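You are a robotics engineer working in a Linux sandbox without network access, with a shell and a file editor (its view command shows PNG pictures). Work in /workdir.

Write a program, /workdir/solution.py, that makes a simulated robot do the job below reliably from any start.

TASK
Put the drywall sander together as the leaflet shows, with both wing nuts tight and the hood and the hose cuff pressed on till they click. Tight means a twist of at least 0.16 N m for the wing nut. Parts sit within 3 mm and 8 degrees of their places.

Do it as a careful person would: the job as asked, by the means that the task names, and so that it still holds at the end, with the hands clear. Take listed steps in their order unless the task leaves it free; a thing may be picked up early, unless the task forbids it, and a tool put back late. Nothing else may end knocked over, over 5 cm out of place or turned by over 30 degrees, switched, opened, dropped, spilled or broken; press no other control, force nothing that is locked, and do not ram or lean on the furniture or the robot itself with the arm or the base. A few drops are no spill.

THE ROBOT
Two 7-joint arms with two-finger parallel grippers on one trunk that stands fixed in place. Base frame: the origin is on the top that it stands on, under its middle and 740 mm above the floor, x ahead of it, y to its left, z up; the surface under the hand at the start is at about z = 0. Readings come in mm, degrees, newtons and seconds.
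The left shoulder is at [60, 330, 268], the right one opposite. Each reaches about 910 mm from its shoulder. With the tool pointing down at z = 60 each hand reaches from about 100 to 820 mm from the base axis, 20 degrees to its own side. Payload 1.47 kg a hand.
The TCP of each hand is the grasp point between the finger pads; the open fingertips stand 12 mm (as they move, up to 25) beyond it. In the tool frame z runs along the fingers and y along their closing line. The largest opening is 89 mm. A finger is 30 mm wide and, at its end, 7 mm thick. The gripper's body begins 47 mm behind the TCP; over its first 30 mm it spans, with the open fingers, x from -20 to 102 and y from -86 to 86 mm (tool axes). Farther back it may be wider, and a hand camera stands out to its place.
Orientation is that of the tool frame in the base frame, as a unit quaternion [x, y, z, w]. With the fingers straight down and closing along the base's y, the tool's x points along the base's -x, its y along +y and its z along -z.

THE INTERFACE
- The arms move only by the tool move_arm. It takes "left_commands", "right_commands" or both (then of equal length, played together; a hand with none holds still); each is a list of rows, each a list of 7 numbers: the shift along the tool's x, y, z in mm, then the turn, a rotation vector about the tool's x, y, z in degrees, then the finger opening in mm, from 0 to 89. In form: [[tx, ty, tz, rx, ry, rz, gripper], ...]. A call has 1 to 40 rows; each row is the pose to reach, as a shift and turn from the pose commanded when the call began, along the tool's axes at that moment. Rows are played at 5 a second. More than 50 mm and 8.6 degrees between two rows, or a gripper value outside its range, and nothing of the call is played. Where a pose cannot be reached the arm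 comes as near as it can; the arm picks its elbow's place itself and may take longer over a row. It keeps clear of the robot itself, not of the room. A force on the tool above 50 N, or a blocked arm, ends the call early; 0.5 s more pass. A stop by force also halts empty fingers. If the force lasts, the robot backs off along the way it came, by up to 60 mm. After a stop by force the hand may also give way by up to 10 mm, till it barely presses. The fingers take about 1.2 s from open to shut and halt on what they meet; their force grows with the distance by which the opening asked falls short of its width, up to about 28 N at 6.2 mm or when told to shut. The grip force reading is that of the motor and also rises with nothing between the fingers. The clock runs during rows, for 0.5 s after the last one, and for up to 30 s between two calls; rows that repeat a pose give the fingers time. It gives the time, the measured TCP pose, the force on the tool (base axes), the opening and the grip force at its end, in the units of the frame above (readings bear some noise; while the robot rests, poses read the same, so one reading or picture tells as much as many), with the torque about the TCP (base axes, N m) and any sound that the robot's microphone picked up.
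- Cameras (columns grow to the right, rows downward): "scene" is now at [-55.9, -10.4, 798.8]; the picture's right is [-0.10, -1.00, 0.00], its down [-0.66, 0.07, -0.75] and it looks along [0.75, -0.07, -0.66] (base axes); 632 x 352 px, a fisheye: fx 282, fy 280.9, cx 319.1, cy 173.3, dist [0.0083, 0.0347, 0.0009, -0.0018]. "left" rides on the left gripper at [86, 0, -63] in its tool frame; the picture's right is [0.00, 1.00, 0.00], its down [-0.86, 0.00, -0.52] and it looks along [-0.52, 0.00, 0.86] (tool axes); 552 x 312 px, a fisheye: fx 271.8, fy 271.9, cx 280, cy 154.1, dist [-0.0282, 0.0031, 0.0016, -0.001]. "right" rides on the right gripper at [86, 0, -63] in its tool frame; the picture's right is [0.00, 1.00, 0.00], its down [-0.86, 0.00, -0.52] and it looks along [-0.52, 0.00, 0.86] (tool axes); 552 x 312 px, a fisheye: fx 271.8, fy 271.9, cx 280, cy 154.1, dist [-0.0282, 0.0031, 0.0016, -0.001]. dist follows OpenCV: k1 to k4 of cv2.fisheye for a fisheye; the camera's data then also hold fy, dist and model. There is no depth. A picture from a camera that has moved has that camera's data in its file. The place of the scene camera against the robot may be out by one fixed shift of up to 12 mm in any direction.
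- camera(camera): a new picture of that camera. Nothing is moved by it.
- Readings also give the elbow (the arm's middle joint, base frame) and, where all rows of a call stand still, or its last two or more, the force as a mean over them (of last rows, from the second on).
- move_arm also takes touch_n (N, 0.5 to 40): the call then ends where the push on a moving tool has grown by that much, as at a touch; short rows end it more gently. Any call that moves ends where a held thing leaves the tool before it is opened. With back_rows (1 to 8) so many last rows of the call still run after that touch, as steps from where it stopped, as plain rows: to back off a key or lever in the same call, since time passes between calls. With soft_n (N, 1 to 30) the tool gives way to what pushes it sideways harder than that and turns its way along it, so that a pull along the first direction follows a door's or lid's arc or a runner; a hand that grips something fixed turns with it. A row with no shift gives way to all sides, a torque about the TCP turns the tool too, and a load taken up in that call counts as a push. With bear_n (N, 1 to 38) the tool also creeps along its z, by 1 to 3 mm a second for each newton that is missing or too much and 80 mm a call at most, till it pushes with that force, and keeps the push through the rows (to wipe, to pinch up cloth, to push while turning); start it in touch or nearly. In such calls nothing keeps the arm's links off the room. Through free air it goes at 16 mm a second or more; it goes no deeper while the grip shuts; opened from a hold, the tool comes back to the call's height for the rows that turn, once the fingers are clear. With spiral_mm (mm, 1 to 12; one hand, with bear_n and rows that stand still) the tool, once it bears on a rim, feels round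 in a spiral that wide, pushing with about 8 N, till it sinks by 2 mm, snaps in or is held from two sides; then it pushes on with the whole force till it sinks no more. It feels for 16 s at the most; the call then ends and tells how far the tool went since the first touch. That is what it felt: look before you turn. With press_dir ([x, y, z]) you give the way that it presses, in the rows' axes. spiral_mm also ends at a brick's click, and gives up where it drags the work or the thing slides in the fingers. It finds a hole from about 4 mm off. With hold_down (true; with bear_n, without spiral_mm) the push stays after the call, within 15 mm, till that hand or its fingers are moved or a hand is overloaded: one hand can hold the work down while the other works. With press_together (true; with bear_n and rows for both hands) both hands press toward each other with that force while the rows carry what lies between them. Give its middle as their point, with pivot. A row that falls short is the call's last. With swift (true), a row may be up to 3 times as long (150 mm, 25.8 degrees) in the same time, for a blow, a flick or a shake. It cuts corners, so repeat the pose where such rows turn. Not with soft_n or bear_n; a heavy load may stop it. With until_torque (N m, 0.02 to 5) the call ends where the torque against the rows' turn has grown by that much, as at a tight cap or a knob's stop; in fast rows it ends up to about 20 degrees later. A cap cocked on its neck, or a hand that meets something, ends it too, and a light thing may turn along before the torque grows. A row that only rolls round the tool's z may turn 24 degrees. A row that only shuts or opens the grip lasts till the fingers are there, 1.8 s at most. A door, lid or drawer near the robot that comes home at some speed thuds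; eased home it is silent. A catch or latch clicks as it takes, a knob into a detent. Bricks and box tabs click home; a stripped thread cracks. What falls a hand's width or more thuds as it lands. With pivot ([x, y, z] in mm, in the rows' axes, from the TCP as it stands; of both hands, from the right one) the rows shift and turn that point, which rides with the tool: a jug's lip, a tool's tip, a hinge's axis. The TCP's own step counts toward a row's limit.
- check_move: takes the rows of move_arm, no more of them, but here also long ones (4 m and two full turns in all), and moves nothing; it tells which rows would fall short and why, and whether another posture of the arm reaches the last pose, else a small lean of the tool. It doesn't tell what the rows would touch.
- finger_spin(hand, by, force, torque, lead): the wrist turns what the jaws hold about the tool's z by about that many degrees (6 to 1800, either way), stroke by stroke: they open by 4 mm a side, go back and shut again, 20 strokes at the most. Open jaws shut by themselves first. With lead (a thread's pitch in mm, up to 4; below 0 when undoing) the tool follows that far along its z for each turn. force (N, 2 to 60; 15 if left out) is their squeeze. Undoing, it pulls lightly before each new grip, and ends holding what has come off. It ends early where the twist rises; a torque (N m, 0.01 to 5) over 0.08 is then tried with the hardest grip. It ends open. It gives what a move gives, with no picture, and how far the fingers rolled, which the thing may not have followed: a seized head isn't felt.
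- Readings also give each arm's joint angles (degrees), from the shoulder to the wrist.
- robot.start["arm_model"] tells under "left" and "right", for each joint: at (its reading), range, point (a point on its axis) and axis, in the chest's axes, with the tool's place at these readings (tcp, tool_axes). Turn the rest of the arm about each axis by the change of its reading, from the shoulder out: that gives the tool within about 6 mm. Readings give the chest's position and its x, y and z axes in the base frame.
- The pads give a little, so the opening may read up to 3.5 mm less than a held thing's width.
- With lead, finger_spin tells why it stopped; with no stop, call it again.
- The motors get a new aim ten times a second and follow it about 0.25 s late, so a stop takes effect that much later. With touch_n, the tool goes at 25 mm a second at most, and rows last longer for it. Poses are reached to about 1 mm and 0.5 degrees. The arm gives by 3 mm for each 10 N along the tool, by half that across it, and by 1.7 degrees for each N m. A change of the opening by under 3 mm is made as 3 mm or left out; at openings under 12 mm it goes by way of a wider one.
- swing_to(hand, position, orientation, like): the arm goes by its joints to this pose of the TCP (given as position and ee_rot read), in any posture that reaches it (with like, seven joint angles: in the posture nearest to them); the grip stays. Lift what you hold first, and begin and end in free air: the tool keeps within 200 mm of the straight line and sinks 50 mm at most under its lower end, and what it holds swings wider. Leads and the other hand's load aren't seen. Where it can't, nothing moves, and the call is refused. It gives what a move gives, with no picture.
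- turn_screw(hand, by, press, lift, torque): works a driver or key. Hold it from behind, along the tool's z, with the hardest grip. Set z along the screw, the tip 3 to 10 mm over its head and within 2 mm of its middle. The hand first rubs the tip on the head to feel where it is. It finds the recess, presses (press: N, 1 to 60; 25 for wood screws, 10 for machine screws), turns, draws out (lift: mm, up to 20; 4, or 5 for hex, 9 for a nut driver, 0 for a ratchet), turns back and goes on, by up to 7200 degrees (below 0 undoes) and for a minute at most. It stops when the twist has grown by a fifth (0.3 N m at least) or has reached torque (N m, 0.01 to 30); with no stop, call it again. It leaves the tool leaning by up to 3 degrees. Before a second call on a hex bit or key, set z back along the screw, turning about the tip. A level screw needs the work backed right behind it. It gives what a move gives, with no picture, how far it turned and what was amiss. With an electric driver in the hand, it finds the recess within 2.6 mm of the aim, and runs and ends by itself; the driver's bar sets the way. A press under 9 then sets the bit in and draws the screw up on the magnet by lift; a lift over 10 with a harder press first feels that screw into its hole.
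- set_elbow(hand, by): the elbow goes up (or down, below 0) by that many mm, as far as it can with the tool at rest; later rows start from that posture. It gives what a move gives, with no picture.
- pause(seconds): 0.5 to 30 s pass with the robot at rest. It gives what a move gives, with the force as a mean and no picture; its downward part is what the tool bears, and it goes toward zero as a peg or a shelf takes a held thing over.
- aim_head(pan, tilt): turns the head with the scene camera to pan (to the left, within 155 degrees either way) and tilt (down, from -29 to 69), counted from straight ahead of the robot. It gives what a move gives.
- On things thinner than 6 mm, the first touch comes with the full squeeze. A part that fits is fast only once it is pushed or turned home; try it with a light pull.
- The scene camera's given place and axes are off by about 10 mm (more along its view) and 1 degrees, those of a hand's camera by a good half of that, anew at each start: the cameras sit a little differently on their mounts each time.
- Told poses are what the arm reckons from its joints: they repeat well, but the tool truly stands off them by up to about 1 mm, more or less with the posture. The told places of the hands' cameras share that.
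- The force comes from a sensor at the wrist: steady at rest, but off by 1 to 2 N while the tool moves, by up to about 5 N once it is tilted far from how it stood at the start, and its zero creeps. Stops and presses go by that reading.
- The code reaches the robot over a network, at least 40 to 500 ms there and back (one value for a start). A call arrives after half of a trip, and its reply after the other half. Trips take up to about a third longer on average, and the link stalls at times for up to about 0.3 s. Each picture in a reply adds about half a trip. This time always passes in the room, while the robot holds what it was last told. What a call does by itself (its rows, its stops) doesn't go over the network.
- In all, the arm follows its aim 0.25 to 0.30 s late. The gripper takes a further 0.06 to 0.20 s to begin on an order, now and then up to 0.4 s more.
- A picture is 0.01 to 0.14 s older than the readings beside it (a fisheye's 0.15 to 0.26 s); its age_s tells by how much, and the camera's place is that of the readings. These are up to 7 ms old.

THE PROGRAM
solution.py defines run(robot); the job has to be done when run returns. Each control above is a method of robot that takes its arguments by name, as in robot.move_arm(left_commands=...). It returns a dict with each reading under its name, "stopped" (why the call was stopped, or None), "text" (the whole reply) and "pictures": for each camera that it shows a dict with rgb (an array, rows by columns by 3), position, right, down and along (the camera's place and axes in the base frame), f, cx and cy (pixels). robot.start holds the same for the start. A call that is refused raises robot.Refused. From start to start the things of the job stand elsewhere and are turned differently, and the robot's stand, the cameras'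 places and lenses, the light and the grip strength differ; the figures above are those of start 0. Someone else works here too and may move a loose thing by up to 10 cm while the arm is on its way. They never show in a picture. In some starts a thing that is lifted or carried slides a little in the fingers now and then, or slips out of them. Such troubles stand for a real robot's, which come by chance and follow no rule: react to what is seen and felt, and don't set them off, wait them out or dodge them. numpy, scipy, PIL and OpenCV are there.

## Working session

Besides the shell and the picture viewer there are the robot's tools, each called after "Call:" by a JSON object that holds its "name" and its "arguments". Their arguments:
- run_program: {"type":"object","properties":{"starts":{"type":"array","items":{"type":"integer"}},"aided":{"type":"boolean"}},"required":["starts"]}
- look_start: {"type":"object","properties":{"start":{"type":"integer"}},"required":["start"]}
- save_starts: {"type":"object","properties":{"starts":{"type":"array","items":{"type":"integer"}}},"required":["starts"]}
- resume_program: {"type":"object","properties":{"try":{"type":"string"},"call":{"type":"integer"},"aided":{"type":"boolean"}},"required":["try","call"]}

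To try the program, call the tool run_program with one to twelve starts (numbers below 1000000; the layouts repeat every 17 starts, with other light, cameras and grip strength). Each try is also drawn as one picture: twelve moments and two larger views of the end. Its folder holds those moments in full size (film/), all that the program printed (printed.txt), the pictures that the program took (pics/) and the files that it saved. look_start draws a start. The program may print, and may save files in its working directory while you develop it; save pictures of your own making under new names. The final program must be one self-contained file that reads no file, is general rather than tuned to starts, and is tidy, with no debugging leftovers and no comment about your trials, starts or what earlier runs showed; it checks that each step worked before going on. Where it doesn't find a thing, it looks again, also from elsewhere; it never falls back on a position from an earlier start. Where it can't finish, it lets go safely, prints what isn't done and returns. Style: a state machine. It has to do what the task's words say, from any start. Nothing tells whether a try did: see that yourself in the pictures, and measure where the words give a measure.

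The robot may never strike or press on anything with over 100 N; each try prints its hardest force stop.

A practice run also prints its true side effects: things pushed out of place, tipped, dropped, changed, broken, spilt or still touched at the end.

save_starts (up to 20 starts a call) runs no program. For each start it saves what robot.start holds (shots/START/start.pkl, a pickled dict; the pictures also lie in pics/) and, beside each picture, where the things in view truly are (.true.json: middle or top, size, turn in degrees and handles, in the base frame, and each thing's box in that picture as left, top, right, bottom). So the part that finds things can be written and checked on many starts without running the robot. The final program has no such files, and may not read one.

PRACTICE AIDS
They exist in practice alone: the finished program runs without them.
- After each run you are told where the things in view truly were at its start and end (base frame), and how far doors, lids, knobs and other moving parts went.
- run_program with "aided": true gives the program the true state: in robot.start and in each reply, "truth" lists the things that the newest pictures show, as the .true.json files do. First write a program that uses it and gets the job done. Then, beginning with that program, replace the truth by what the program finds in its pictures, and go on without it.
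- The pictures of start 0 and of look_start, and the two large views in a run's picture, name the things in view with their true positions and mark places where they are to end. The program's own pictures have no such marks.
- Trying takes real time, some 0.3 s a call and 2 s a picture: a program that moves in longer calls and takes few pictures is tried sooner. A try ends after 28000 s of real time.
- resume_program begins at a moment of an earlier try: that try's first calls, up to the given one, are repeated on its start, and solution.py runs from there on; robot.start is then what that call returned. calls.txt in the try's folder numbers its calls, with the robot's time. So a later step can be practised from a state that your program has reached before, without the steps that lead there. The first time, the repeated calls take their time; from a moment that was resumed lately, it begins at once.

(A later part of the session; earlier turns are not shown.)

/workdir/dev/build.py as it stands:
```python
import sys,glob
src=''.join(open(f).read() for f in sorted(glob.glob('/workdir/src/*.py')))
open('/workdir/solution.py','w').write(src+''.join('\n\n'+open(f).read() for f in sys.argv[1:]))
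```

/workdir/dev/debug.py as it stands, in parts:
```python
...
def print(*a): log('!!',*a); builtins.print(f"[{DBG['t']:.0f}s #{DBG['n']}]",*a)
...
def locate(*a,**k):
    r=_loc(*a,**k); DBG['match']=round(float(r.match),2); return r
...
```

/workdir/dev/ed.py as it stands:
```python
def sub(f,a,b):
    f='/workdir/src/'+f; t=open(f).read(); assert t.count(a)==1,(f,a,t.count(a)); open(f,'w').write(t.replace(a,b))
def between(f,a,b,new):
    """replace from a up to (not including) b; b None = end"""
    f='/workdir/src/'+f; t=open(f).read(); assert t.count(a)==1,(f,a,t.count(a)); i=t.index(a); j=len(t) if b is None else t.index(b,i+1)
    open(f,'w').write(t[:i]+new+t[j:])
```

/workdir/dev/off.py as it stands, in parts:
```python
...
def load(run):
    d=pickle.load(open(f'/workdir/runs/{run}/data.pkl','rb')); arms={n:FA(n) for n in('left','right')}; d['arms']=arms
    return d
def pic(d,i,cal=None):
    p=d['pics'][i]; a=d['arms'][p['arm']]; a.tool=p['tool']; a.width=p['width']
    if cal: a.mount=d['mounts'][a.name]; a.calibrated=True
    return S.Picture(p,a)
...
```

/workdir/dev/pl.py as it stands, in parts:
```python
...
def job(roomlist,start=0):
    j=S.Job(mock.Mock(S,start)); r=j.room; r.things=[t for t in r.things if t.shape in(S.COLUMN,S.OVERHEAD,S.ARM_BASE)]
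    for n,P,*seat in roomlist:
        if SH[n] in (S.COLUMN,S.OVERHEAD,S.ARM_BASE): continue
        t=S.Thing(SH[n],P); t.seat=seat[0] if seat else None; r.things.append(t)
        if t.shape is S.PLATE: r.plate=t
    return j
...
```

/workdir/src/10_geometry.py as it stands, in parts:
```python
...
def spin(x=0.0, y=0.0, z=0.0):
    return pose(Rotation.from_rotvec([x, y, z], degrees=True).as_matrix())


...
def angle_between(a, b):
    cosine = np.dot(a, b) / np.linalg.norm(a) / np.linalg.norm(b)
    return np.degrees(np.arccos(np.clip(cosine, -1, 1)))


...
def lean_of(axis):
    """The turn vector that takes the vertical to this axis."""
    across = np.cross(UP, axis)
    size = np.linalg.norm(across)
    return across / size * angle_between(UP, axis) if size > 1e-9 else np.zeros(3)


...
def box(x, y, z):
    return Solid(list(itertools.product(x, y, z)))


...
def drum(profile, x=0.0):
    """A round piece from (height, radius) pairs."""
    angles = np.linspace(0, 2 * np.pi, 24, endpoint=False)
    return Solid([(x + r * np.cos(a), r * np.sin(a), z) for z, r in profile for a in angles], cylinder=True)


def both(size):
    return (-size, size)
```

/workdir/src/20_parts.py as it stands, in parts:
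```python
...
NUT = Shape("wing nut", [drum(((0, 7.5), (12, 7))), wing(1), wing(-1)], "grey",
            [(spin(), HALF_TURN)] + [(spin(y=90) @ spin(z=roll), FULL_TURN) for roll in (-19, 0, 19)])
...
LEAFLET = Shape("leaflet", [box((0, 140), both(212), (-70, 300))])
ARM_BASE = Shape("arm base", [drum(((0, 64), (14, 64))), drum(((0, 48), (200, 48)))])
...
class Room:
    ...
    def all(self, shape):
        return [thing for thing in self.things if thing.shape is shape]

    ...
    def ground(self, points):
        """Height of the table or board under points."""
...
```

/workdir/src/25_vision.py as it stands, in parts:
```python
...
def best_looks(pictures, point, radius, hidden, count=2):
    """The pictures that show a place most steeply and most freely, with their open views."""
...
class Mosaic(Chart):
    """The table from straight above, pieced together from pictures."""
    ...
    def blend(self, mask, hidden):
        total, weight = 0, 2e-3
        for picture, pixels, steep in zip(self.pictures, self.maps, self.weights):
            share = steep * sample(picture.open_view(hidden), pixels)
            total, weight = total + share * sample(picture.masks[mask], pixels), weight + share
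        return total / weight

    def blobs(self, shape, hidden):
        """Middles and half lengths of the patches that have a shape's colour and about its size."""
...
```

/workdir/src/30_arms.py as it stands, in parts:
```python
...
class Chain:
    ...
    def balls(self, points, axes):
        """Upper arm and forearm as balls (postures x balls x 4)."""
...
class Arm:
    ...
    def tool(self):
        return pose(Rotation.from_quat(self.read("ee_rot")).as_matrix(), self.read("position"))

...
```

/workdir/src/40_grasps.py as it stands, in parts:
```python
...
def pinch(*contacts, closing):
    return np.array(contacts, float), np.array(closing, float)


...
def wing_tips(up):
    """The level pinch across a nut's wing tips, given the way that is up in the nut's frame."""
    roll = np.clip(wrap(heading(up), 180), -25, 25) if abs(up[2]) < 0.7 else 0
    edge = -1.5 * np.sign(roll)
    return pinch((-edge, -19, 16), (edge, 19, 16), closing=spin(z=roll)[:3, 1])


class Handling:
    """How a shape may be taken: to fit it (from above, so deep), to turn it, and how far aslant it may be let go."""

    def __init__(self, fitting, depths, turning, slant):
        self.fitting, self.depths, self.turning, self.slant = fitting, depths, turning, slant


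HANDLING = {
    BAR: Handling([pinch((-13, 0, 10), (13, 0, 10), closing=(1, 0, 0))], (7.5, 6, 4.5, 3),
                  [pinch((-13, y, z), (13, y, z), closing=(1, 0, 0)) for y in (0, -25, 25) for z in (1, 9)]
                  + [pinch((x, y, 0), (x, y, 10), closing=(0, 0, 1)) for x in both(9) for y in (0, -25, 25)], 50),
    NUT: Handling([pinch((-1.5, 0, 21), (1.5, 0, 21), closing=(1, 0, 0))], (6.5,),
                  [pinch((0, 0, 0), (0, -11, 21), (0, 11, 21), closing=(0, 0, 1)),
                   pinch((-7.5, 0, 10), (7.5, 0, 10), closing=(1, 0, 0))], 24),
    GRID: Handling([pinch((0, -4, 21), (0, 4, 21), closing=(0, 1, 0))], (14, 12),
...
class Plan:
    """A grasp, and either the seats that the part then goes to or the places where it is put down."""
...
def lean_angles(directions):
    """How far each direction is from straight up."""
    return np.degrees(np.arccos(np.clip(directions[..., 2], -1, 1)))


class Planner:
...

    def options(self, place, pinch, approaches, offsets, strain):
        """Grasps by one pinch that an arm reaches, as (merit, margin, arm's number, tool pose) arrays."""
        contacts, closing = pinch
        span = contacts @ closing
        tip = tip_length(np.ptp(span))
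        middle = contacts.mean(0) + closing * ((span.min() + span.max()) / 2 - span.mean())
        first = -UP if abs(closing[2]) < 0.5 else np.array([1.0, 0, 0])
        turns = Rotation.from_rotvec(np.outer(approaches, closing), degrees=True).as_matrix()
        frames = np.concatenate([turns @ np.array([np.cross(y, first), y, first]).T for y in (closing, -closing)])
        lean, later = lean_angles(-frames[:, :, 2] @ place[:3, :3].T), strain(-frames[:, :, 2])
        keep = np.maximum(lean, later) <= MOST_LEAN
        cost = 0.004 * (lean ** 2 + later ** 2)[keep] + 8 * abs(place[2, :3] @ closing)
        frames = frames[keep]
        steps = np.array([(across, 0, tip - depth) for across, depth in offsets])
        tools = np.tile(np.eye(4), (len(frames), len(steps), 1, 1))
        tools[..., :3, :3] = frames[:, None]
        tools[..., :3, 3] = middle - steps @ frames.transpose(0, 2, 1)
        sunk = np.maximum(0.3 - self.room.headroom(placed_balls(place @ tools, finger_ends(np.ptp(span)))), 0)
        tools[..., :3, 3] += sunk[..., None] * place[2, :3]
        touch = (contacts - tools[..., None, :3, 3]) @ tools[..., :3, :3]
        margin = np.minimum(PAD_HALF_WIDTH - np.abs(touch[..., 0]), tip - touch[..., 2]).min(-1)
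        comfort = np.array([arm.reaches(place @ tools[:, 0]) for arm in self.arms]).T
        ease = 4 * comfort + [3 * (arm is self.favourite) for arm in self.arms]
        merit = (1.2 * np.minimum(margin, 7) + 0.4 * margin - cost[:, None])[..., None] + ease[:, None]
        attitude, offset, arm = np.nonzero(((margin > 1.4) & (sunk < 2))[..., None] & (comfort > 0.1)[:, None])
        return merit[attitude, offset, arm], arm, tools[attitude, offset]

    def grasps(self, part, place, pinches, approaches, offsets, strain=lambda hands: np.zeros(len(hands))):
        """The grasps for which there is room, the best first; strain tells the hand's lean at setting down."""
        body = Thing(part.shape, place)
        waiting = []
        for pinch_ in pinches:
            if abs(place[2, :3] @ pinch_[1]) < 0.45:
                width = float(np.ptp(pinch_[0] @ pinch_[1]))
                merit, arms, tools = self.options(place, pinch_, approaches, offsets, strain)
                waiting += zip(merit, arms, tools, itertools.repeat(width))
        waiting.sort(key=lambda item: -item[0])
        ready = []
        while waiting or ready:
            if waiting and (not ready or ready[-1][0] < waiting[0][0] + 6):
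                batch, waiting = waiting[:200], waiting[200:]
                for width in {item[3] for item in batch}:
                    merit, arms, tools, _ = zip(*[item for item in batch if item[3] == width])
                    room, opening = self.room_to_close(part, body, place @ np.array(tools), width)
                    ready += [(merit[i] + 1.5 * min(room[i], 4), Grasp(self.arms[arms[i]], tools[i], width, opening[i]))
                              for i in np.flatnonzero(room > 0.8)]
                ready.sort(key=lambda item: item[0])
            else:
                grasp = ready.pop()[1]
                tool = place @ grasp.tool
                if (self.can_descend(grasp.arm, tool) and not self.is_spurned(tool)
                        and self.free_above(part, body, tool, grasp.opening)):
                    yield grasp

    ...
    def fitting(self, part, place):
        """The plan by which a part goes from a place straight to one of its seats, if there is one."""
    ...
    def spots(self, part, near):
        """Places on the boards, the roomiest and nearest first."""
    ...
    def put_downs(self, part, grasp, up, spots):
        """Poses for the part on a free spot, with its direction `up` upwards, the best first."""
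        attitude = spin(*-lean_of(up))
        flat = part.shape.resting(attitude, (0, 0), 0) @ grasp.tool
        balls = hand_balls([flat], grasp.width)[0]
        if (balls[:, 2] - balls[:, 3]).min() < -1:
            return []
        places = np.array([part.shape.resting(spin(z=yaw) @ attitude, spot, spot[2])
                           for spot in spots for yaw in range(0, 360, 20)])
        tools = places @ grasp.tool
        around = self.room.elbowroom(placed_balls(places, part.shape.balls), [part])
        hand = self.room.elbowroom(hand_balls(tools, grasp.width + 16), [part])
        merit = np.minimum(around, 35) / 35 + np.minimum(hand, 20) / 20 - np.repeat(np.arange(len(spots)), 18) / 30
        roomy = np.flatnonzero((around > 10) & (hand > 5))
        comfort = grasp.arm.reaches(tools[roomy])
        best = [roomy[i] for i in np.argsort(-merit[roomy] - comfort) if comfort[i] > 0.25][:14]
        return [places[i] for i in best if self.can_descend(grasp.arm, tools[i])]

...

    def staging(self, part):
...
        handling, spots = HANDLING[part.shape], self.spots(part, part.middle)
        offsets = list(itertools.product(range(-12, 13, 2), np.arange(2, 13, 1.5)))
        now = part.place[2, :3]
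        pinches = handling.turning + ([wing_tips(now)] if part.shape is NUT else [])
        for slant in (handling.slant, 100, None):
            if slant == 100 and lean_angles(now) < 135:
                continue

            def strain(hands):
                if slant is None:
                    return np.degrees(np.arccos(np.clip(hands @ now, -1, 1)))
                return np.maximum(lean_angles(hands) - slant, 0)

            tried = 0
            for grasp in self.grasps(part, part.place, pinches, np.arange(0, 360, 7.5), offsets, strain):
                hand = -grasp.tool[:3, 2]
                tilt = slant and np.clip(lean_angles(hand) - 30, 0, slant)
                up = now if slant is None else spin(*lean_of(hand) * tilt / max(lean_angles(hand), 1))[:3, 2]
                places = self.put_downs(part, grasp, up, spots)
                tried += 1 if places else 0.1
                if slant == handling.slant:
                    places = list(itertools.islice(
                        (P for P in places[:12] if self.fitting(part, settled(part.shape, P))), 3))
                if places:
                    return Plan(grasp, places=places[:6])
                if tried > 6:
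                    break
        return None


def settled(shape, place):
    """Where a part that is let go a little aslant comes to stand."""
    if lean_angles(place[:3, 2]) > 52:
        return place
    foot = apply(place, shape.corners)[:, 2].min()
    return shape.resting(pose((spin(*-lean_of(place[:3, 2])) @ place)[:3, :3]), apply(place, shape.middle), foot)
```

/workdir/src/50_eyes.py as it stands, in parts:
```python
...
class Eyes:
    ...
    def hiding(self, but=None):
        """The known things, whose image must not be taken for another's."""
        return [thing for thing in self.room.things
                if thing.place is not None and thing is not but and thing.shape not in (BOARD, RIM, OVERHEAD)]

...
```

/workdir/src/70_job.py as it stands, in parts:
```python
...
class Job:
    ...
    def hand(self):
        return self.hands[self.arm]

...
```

```bash
cd /workdir; export OMP_NUM_THREADS=1; cat > dev/b.py <<'E'
from ed import *
sub('40_grasps.py','''                   pinch((-7.5, 0, 10), (7.5, 0, 10), closing=(1, 0, 0))], 24),''','''                   pinch((-7.5, 0, 10), (7.5, 0, 10), closing=(1, 0, 0))], 24,
                  [pinch((0, 5 * side, 0), (0, 13 * side, 21), closing=(0, 0, 1)) for side in both(1)]
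                  + [pinch((0, -17.5, 11), (0, 17.5, 11), closing=(0, 1, 0))]),''')
between('40_grasps.py','class Handling','HANDLING =','''class Handling:
    """How a shape may be taken.

    fitting: the pinches to fit it with, from above and so deep; turning: those to stand it up with;
    slant: how far aslant it may be let go; freeing: lesser pinches, to get it out of a tight place.
    """

    def __init__(self, fitting, depths, turning, slant, freeing=()):
        self.fitting, self.depths, self.turning, self.slant, self.freeing = fitting, depths, turning, slant, freeing


''')
sub('40_grasps.py','def options(self, place, pinch, approaches, offsets, strain):','def options(self, place, pinch, approaches, offsets, strain, least_margin):')
sub('40_grasps.py','(margin > 1.4)','(margin > least_margin)')
sub('40_grasps.py','''strain=lambda hands: np.zeros(len(hands))):''','''strain=lambda hands: np.zeros(len(hands)), least_margin=1.4):''')
sub('40_grasps.py','pinch_, approaches, offsets, strain)','pinch_, approaches, offsets, strain, least_margin)')
sub('40_grasps.py','''(balls[:, 2] - balls[:, 3]).min() < -1:''','''(balls[:, 2] - balls[:, 3]).min() < (-1 if up[2] > 0.5 else -4):''')
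between('40_grasps.py','    def staging(self','def settled','''    def staging(self, part):
        """The plan that brings a part nearer to being fitted: upright, else laid over, else moved."""
        handling, now = HANDLING[part.shape], part.place[2, :3]
        pinches = handling.turning + ([wing_tips(now)] if part.shape is NUT else [])
        flat = np.array([np.sign(now[0]), 0, 0]) if part.shape is NUT and abs(now[2]) < 0.7 else now

        def leaning(slant):
            def up_for(hand):
                lean = lean_angles(hand)
                return spin(*lean_of(hand) * np.clip(lean - 30, 0, slant) / max(lean, 1))[:3, 2]
            return up_for

        attempts = [(pinches, leaning(handling.slant), 2.4, True)]
        if lean_angles(now) > 135:
            attempts.append((pinches, leaning(100), 2.4, False))
        attempts += [(pinches, lambda hand: flat, 2.0, False),
                     ([*pinches, *handling.freeing], lambda hand: now, 1.4, False)]
        return next(filter(None, (self.restaging(part, *attempt) for attempt in attempts)), None)

    def restaging(self, part, pinches, up_for, least_margin, to_fit):
        """A plan to put a part down anew; up_for tells its direction that goes up, from that of the hand."""
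        def strain(hands):
            return np.array([angle_between(hand, up_for(hand)) for hand in hands])

        self.descents, spots, effort = {}, self.spots(part, part.middle), 0
        offsets = list(itertools.product(range(-12, 13, 2), np.arange(2, 13, 1.5)))
        for grasp in self.grasps(part, part.place, pinches, np.arange(0, 360, 7.5), offsets, strain, least_margin):
            places = self.put_downs(part, grasp, up_for(-grasp.tool[:3, 2]), spots)
            effort += 1 if places else 0.05
            if to_fit:
                places = list(itertools.islice((P for P in places if self.fitting(part, settled(part.shape, P))), 3))
            if places:
                return Plan(grasp, places=places[:6])
            if effort > 5:
                break
        return None


''')
sub('20_parts.py','drum(((0, 48), (200, 48)))])','drum(((0, 48), (200, 48))),\n                              box((-120, 0), both(30), (0, 60))])')
E
python3 dev/b.py; python3 dev/build.py dev/debug.py
cat > dev/a.py <<'E'
from pl import *
d=load('039_start4'); j=job(d['room']); r=j.room
ps=[pic(d,i,True) for i in range(10)]; m=S.Mosaic(ps)
for n in r.all(S.NUT): n.place=None
hid=j.eyes.hiding()
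for near,size in m.blobs(S.NUT,hid)[:8]:
    looks=S.best_looks(ps,near,25,hid); s=S.locate(S.NUT,near,15+np.clip(size-7.5,0,90),r.ground(near),looks); print(near,size,round(s.match,2))
im=np.hstack([m.blend('steel',hid),m.blend('grey',hid)]); cv2.imwrite('/workdir/pics/a.png',(255*im).astype(np.uint8))
E
python3 dev/a.py
(timeout 550 python3 dev/pl.py 037_start0 039_start1 039_start2 > /tmp/o1 2>&1 &) ; timeout 550 python3 dev/pl.py 039_start3 037_start5 039_start6 ; sleep 10; cat /tmp/o1
```

```text
[ 156.9 -148.5   10. ] 15.833333333333334 0.89
[227.4 -92.9  10. ] 15.833333333333334 0.94
[ 409.3 -740.    10. ] 8.333333333333334 0.16
039_start3 bar:r bar:r [l w21/37 l3 t90 1s] [l w38/54 l30 t24 3s] nut:l nut:FAIL(1s) [l w8/24 l16 t0 4s] grid:l [l w32/39 l33 t22 4s] hood:l ring:l cuff:l
037_start5 bar:r bar:r [l w38/45 l2 t90 1s] [l w38/54 l30 t24 2s] nut:l [r w21/28 l8 t90 1s] [r w38/54 l30 t24 2s] nut:r grid:l hood:l ring:l [r w36/43 l34 t18 2s] cuff:r
039_start6 bar:r bar:r [r w38/54 l10 t90 1s] [r w38/54 l0 t90 2s] [r w38/54 l30 t24 3s] nut:r [r w37/53 l20 t92 1s] [r w21/37 l3 t90 1s] [r w38/54 l30 t24 2s] nut:r grid:r hood:l ring:r [r w36/52 l41 t18 3s] cuff:r
037_start0 bar:r bar:r [l w21/28 l2 t90 1s] [l w38/54 l30 t24 3s] nut:l [r w21/28 l9 t90 2s] [r w38/54 l30 t24 2s] nut:r grid:l hood:l ring:r [l w40/56 l37 t18 3s] cuff:l
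039_start1 bar:r bar:r [l w38/45 l29 t90 3s] [l w38/54 l15 t24 3s] nut:l [r w38/54 l32 t23 2s] nut:r [r w8/24 l15 t0 4s] grid:r hood:l ring:r [r w36/47 l34 t18 3s] cuff:l
039_start2 bar:r bar:r [l w38/54 l7 t90 1s] [r w38/54 l15 t24 2s] nut:r nut:FAIL(1s) grid:r hood:l ring:l [r w36/52 l41 t18 2s] cuff:r
```

```bash
cd /workdir; wc -l src/*.py dev/*.py; cat src/10_geometry.py src/20_parts.py
```

```text
   173 src/10_geometry.py
   153 src/20_parts.py
   459 src/25_vision.py
   452 src/30_arms.py
   280 src/40_grasps.py
   199 src/50_eyes.py
   232 src/60_hands.py
   178 src/70_job.py
     8 dev/a.py
    61 dev/b.py
     3 dev/build.py
    43 dev/cal0.py
    47 dev/collect.py
   116 dev/debug.py
    43 dev/ds.py
    25 dev/e1.py
     6 dev/ed.py
    11 dev/hand.py
    32 dev/kin0.py
    43 dev/lib0.py
    39 dev/mock.py
    17 dev/off.py
    26 dev/pl.py
     7 dev/s0.py
    17 dev/s1.py
    13 dev/s2.py
    17 dev/s3.py
    19 dev/s4.py
    22 dev/s5.py
    11 dev/s6.py
    12 dev/show.py
    19 dev/t1.py
    20 dev/t2.py
    18 dev/t3.py
    14 dev/t4.py
    18 dev/top.py
    27 dev/v1.py
    12 dev/v2.py
    22 dev/v3.py
    56 dev/v4.py
    31 dev/vis.py
    39 dev/x1.py
    14 dev/x2.py
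    17 dev/x3.py
    11 dev/x4.py
    14 dev/x5.py
    21 dev/x6.py
    23 dev/x7.py
    19 dev/x8.py
    23 dev/x9.py
   105 dev/xlib.py
    11 dev/y1.py
     6 dev/y2.py
  3304 total
"""Assembles the drywall sander as its leaflet shows.

Order of work: clamp bars, wing nuts, dust grid, hood, suction ring, hose cuff.
Parts are found by fitting their outlines to the hand cameras' pictures, stood
upright where they lie on their side, and fitted by feel. Lengths are in mm,
angles in degrees, and a pose is a 4 x 4 matrix in the base frame.
"""
import collections
import contextlib
import enum
import itertools

import cv2
import numpy as np
from scipy.optimize import least_squares, minimize
from scipy.spatial.transform import Rotation

UP = np.array([0.0, 0.0, 1.0])


class Setback(Exception):
    """A step did not work out; the state machine looks again and retries."""


class Blocked(Setback):
    """An arm found no way to a pose."""


# ---------------------------------------------------------------- geometry

def pose(turn=None, at=(0, 0, 0)):
    out = np.eye(4)
    if turn is not None:
        out[:3, :3] = turn
    out[:3, 3] = at
    return out


def shift(x=0.0, y=0.0, z=0.0):
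    return pose(None, (x, y, z))


def spin(x=0.0, y=0.0, z=0.0):
    return pose(Rotation.from_rotvec([x, y, z], degrees=True).as_matrix())


def inverse(T):
    return pose(T[:3, :3].T, -T[:3, :3].T @ T[:3, 3])


def apply(T, points):
    """Points given in a pose's frame (or in each of many), in the base frame."""
    points = np.asarray(points, float)
    if T.ndim == 2:
        return points @ T[:3, :3].T + T[:3, 3]
    return points @ np.swapaxes(T[..., :3, :3], -1, -2) + T[..., None, :3, 3]


def turn_vector(T):
    return Rotation.from_matrix(T[..., :3, :3]).as_rotvec(degrees=True)


def gap(A, B):
    """Distance and angle between two poses."""
    step = inverse(A) @ B
    return np.linalg.norm(step[:3, 3]), np.linalg.norm(turn_vector(step))


def angle_between(a, b):
    cosine = np.dot(a, b) / np.linalg.norm(a) / np.linalg.norm(b)
    return np.degrees(np.arccos(np.clip(cosine, -1, 1)))


def heading(vector):
    return np.degrees(np.arctan2(vector[1], vector[0]))


def wrap(angle, period=360.0):
    return (angle + period / 2) % period - period / 2


def lean_of(axis):
    """The turn vector that takes the vertical to this axis."""
    across = np.cross(UP, axis)
    size = np.linalg.norm(across)
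    return across / size * angle_between(UP, axis) if size > 1e-9 else np.zeros(3)


def about(point, turn):
    return shift(*point) @ turn @ shift(*-np.asarray(point, float))


FINGERS_DOWN = spin(y=180)


def tool_pose(at, yaw, pitch=0.0):
    """Fingers down, the camera looking towards yaw; a pitch below 0 lifts the camera."""
    return shift(*at) @ spin(z=yaw) @ spin(y=-pitch) @ FINGERS_DOWN


def tool_angles(T):
    """A tool's orientation as its lean off the vertical and the yaw that is left."""
    lean = lean_of(-T[:3, 2])
    return lean, heading(-(spin(*-lean) @ T)[:3, 0])


def tool_line(A, B, extra_yaw=0.0, step=40.0, turn=8.0):
    """Evenly spaced tool poses from A (left out) to B."""
    (lean_a, yaw_a), (lean_b, yaw_b) = tool_angles(A), tool_angles(B)
    yaw = wrap(yaw_b - yaw_a) + extra_yaw
    sweep = np.hypot(yaw, np.linalg.norm(lean_b - lean_a))
    count = int(np.ceil(max(np.linalg.norm(B[:3, 3] - A[:3, 3]) / step, sweep / turn, 1)))
    while True:
        part = np.linspace(0, 1, count + 1)[:, None]
        turns = (Rotation.from_rotvec(lean_a + part * (lean_b - lean_a), degrees=True)
                 * Rotation.from_rotvec((yaw_a + part * yaw) * UP, degrees=True))
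        if np.degrees((turns[:-1].inv() * turns[1:]).magnitude().max()) <= turn + 0.01:
            break
        count += 1
    line = np.tile(np.eye(4), (count + 1, 1, 1))
    line[:, :3, :3] = turns.as_matrix() @ FINGERS_DOWN[:3, :3]
    line[:, :3, 3] = A[:3, 3] + part * (B[:3, 3] - A[:3, 3])
    return list(line[1:])


def raised(T, height):
    return shift(z=max(height - T[2, 3], 0)) @ T


def polyline(start, corners):
    return [T for A, B in zip([start, *corners], corners) if not np.allclose(A, B) for T in tool_line(A, B)]


class Solid:
    """A convex piece: its corners, and the box or upright cylinder round them, with its edges rounded off."""

    def __init__(self, corners, cylinder=False, rounding=0.0):
        self.corners = np.array(corners, float)
        low, high = self.corners.min(0), self.corners.max(0)
        self.middle, self.half = (low + high) / 2, (high - low) / 2
        self.cylinder, self.rounding = cylinder, rounding

    def distance(self, points):
        offset = np.abs(points - self.middle)
        if self.cylinder:
            radial = np.hypot(offset[..., 0], offset[..., 1]) - self.half[0]
            beyond = np.stack([radial, offset[..., 2] - self.half[2]], -1)
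        else:
            beyond = offset - self.half + self.rounding
        return np.linalg.norm(np.maximum(beyond, 0), axis=-1) + np.minimum(beyond.max(-1), 0) - self.rounding


def box(x, y, z):
    return Solid(list(itertools.product(x, y, z)))


def rounded_box(x, y, z, radius):
    cores = np.array(list(itertools.product(*[(low + radius, high - radius) for low, high in (x, y, z)])))
    ways = np.array([way for way in itertools.product((-1, 0, 1), repeat=3) if any(way)])
    ways = radius * ways / np.linalg.norm(ways, axis=1, keepdims=True)
    return Solid((cores[:, None] + ways).reshape(-1, 3), rounding=radius)


def drum(profile, x=0.0):
    """A round piece from (height, radius) pairs."""
    angles = np.linspace(0, 2 * np.pi, 24, endpoint=False)
    return Solid([(x + r * np.cos(a), r * np.sin(a), z) for z, r in profile for a in angles], cylinder=True)


def both(size):
    return (-size, size)


# ---------------------------------------------------------------- the parts

PLATE_TOP = 14.0
STUD_X, STUD_TOP, PORT_X = 120.0, 34.0, 60.0
PLATE_HOLES = np.array([(x, y, PLATE_TOP) for x in range(-60, 61, 30) for y in both(12)], float)
HALF_TURN, FULL_TURN = range(0, 180, 10), range(0, 360, 12)
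BOARD_HALF, BOARD_FLOOR, BOARD_RIM, RIM_WIDTH = (125.0, 120.0), 6.0, 12.0, 5.0


class Shape:
    """A rigid thing as convex solids; upright, its origin lies in the middle of its foot."""

    def __init__(self, name, solids, mask=None, rests=()):
        self.name, self.solids, self.mask, self.rests = name, solids, mask, rests
        self.corners = np.vstack([solid.corners for solid in solids])
        self.middle = (self.corners.min(0) + self.corners.max(0)) / 2
        self.half = self.corners.max(0) - self.middle
        self.radius = np.linalg.norm(self.corners - self.middle, axis=1).max()
        spread = [solid.middle + solid.half * np.array(cell) * ((0.8, 0.8, 1) if solid.cylinder else 1)
                  for solid in solids for cell in itertools.product((-1, 0, 1), repeat=3)]
        self.balls = np.c_[np.array(spread), np.ones(len(spread))]

    def distance(self, points):
        return np.min([solid.distance(points) for solid in self.solids], 0)

    def resting(self, turn, at, ground):
        """The pose in which the shape, turned so, lies on the ground with its middle over a point."""
        middle = apply(turn, self.middle)
        return shift(at[0] - middle[0], at[1] - middle[1], ground - apply(turn, self.corners)[:, 2].min()) @ turn


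def wing(side):
    outline = ((6, 2.5), (16.5, 8.5), (19, 16), (17, 21), (11.5, 21), (6, 12))
    return Solid([(x, side * y, z) for x in both(1.5) for y, z in outline])


PLATE = Shape("plate", [box(both(140), both(45), (0, PLATE_TOP)),
                        box(both(82), both(28), (PLATE_TOP, 22))]
              + [drum(((PLATE_TOP, 3), (STUD_TOP, 3)), x=x) for x in both(STUD_X)],
              "untanned", [(spin(), HALF_TURN)])
BAR = Shape("clamp bar", [box(both(13), both(43), (0, 10))], "hood",
            [(spin(), HALF_TURN), (spin(y=90), HALF_TURN)])
NUT = Shape("wing nut", [drum(((0, 7.5), (12, 7))), wing(1), wing(-1)], "grey",
            [(spin(), HALF_TURN)] + [(spin(y=90) @ spin(z=roll), FULL_TURN) for roll in (-19, 0, 19)])
GRID = Shape("dust grid", [box(both(77), both(23), (0, 6)), box(both(24), both(4), (6, 21))], "slats",
             [(spin(), HALF_TURN)])
HOOD = Shape("hood", [box(both(84.7), both(30.8), (0, 27)), drum(((27, 16), (74, 15.5)), x=PORT_X),
                      box((-80, -64), both(10), (27, 61)), box((10, 26), both(10), (27, 61)),
                      rounded_box((-82, 28), both(14), (60, 80), 6)], "hood",
             [(spin(x=roll), FULL_TURN) for roll in (0, 108, -108)])
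RING = Shape("suction ring", [drum(((0, 21.5), (18, 21.5)))], "red",
             [(spin(), [0]), (spin(y=90), HALF_TURN)])
CUFF = Shape("hose cuff", [drum(((0, 20), (27.5, 20))), drum(((27.5, 18), (60, 17.8)))], "black",
             [(spin(), [0]), (spin(y=180), [0]), (spin(y=94), FULL_TURN)])
PARTS = (HOOD, CUFF, BAR, BAR, RING, GRID, NUT, NUT)
BOARD = Shape("board", [box(both(BOARD_HALF[0]), both(BOARD_HALF[1]), (0, BOARD_FLOOR))])
RIM = Shape("rim", [box((x, x - np.sign(x) * RIM_WIDTH), both(BOARD_HALF[1]), (0, BOARD_RIM)) for x in both(BOARD_HALF[0])]
            + [box(both(BOARD_HALF[0]), (y, y - np.sign(y) * RIM_WIDTH), (0, BOARD_RIM)) for y in both(BOARD_HALF[1])])
LEAFLET_LEAN = 27.0
LEAFLET = Shape("leaflet", [box((0, 140), both(212), (-70, 300))])
ARM_BASE = Shape("arm base", [drum(((0, 64), (14, 64))), drum(((0, 48), (200, 48))),
                              box((-120, 0), both(30), (0, 60))])
OVERHEAD = Shape("space of the panel lift", [box((495, 1500), (0, 1200), (525, 1200))])
COLUMN = Shape("column", [drum(((0, 60), (150, 60))), drum(((150, 45), (900, 45)), x=-15)])


class Thing:
    """A shape at a place (None while it is unknown); a fitted part has its seat in the plate's frame too."""

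    def __init__(self, shape, place=None):
        self.shape, self.place, self.seat = shape, place, None

    @property
    def middle(self):
        return apply(self.place, self.shape.middle)

    def distance(self, balls):
        """Least distance of each set of balls from this thing, up to 40."""
        centres, radii = apply(inverse(self.place), balls[..., :3].reshape(-1, 3)), balls[..., 3].ravel()
        near = (np.abs(centres - self.shape.middle) - self.shape.half).max(1) - radii < 40
        distance = np.full(len(radii), 40.0)
        distance[near] = self.shape.distance(centres[near]) - radii[near]
        return distance.reshape(balls.shape[:-1]).min(-1)


class Room:
    """What stands on the table, for keeping clear of it."""

    def __init__(self, shoulders):
        self.things = [Thing(COLUMN, shift()), Thing(OVERHEAD, shift())]
        self.things += [Thing(ARM_BASE, shift(*at[:2])) for at in shoulders]
        self.plate = Thing(PLATE)
        self.things += [self.plate, *map(Thing, PARTS)]

    def all(self, shape):
        return [thing for thing in self.things if thing.shape is shape]

    def loose(self):
        return [thing for thing in self.things if thing.shape in PARTS and thing.seat is None]

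    def fitted(self):
        return [thing for thing in self.things if thing.seat is not None]

    def seats(self, shape):
        """The poses in the plate's frame that the next part of this shape may take."""
        if shape in (RING, CUFF):
            port = self.all(HOOD)[0].seat @ shift(PORT_X, 0, 27 if shape is RING else 47)
            return [port @ spin(z=yaw) for yaw in range(0, 360, 15)]
        if shape in (GRID, HOOD):
            return [shift(z=PLATE_TOP) @ spin(z=yaw) for yaw in (0, 180)]
        taken = [np.sign(part.seat[0, 3]) for part in self.fitted() if part.shape is shape]
        height, yaws = (PLATE_TOP, (0, 180)) if shape is BAR else (PLATE_TOP + 10, range(0, 360, 20))
        return [shift(x, 0, height) @ spin(z=yaw) for x in both(STUD_X) if np.sign(x) not in taken for yaw in yaws]

    def move_plate(self, place):
        self.plate.place = place
        for part in self.fitted():
            part.place = place @ part.seat

    def grounded(self, shape, place):
        """A pose set down on the table or board, if it is that near to it."""
        corners = apply(place, shape.corners)
        height = (corners[:, 2] - self.ground(corners)).min()
        return shift(z=-height) @ place if -4 < height < 2 else place

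    def ground(self, points):
        """Height of the table or board under points."""
        points = np.asarray(points, float)
        height = np.zeros(points.shape[:-1])
        for board in self.all(BOARD):
            inside = np.all(np.abs(apply(inverse(board.place), points)[..., :2]) < BOARD_HALF, -1)
            height = np.where(inside, BOARD_FLOOR, height)
        return height

    def headroom(self, balls):
        """Least height of each set of balls (sets x balls x 4) over the table and the boards."""
        return (balls[..., 2] - balls[..., 3] - self.ground(balls[..., :3])).min(-1)

    def elbowroom(self, balls, without=()):
        """Least distance of each set of balls from the things, up to 40."""
        least = np.full(len(balls), 40.0)
        for thing in self.things:
            if thing.place is not None and thing.shape is not BOARD and thing not in without:
                least = np.minimum(least, thing.distance(balls))
        return least

    def space_round(self, part):
        return self.elbowroom(np.r_[part.middle, 30][None, None], [part])[0]

    def clearance(self, balls, without=()):
        return np.minimum(self.headroom(balls), self.elbowroom(balls, without))
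```

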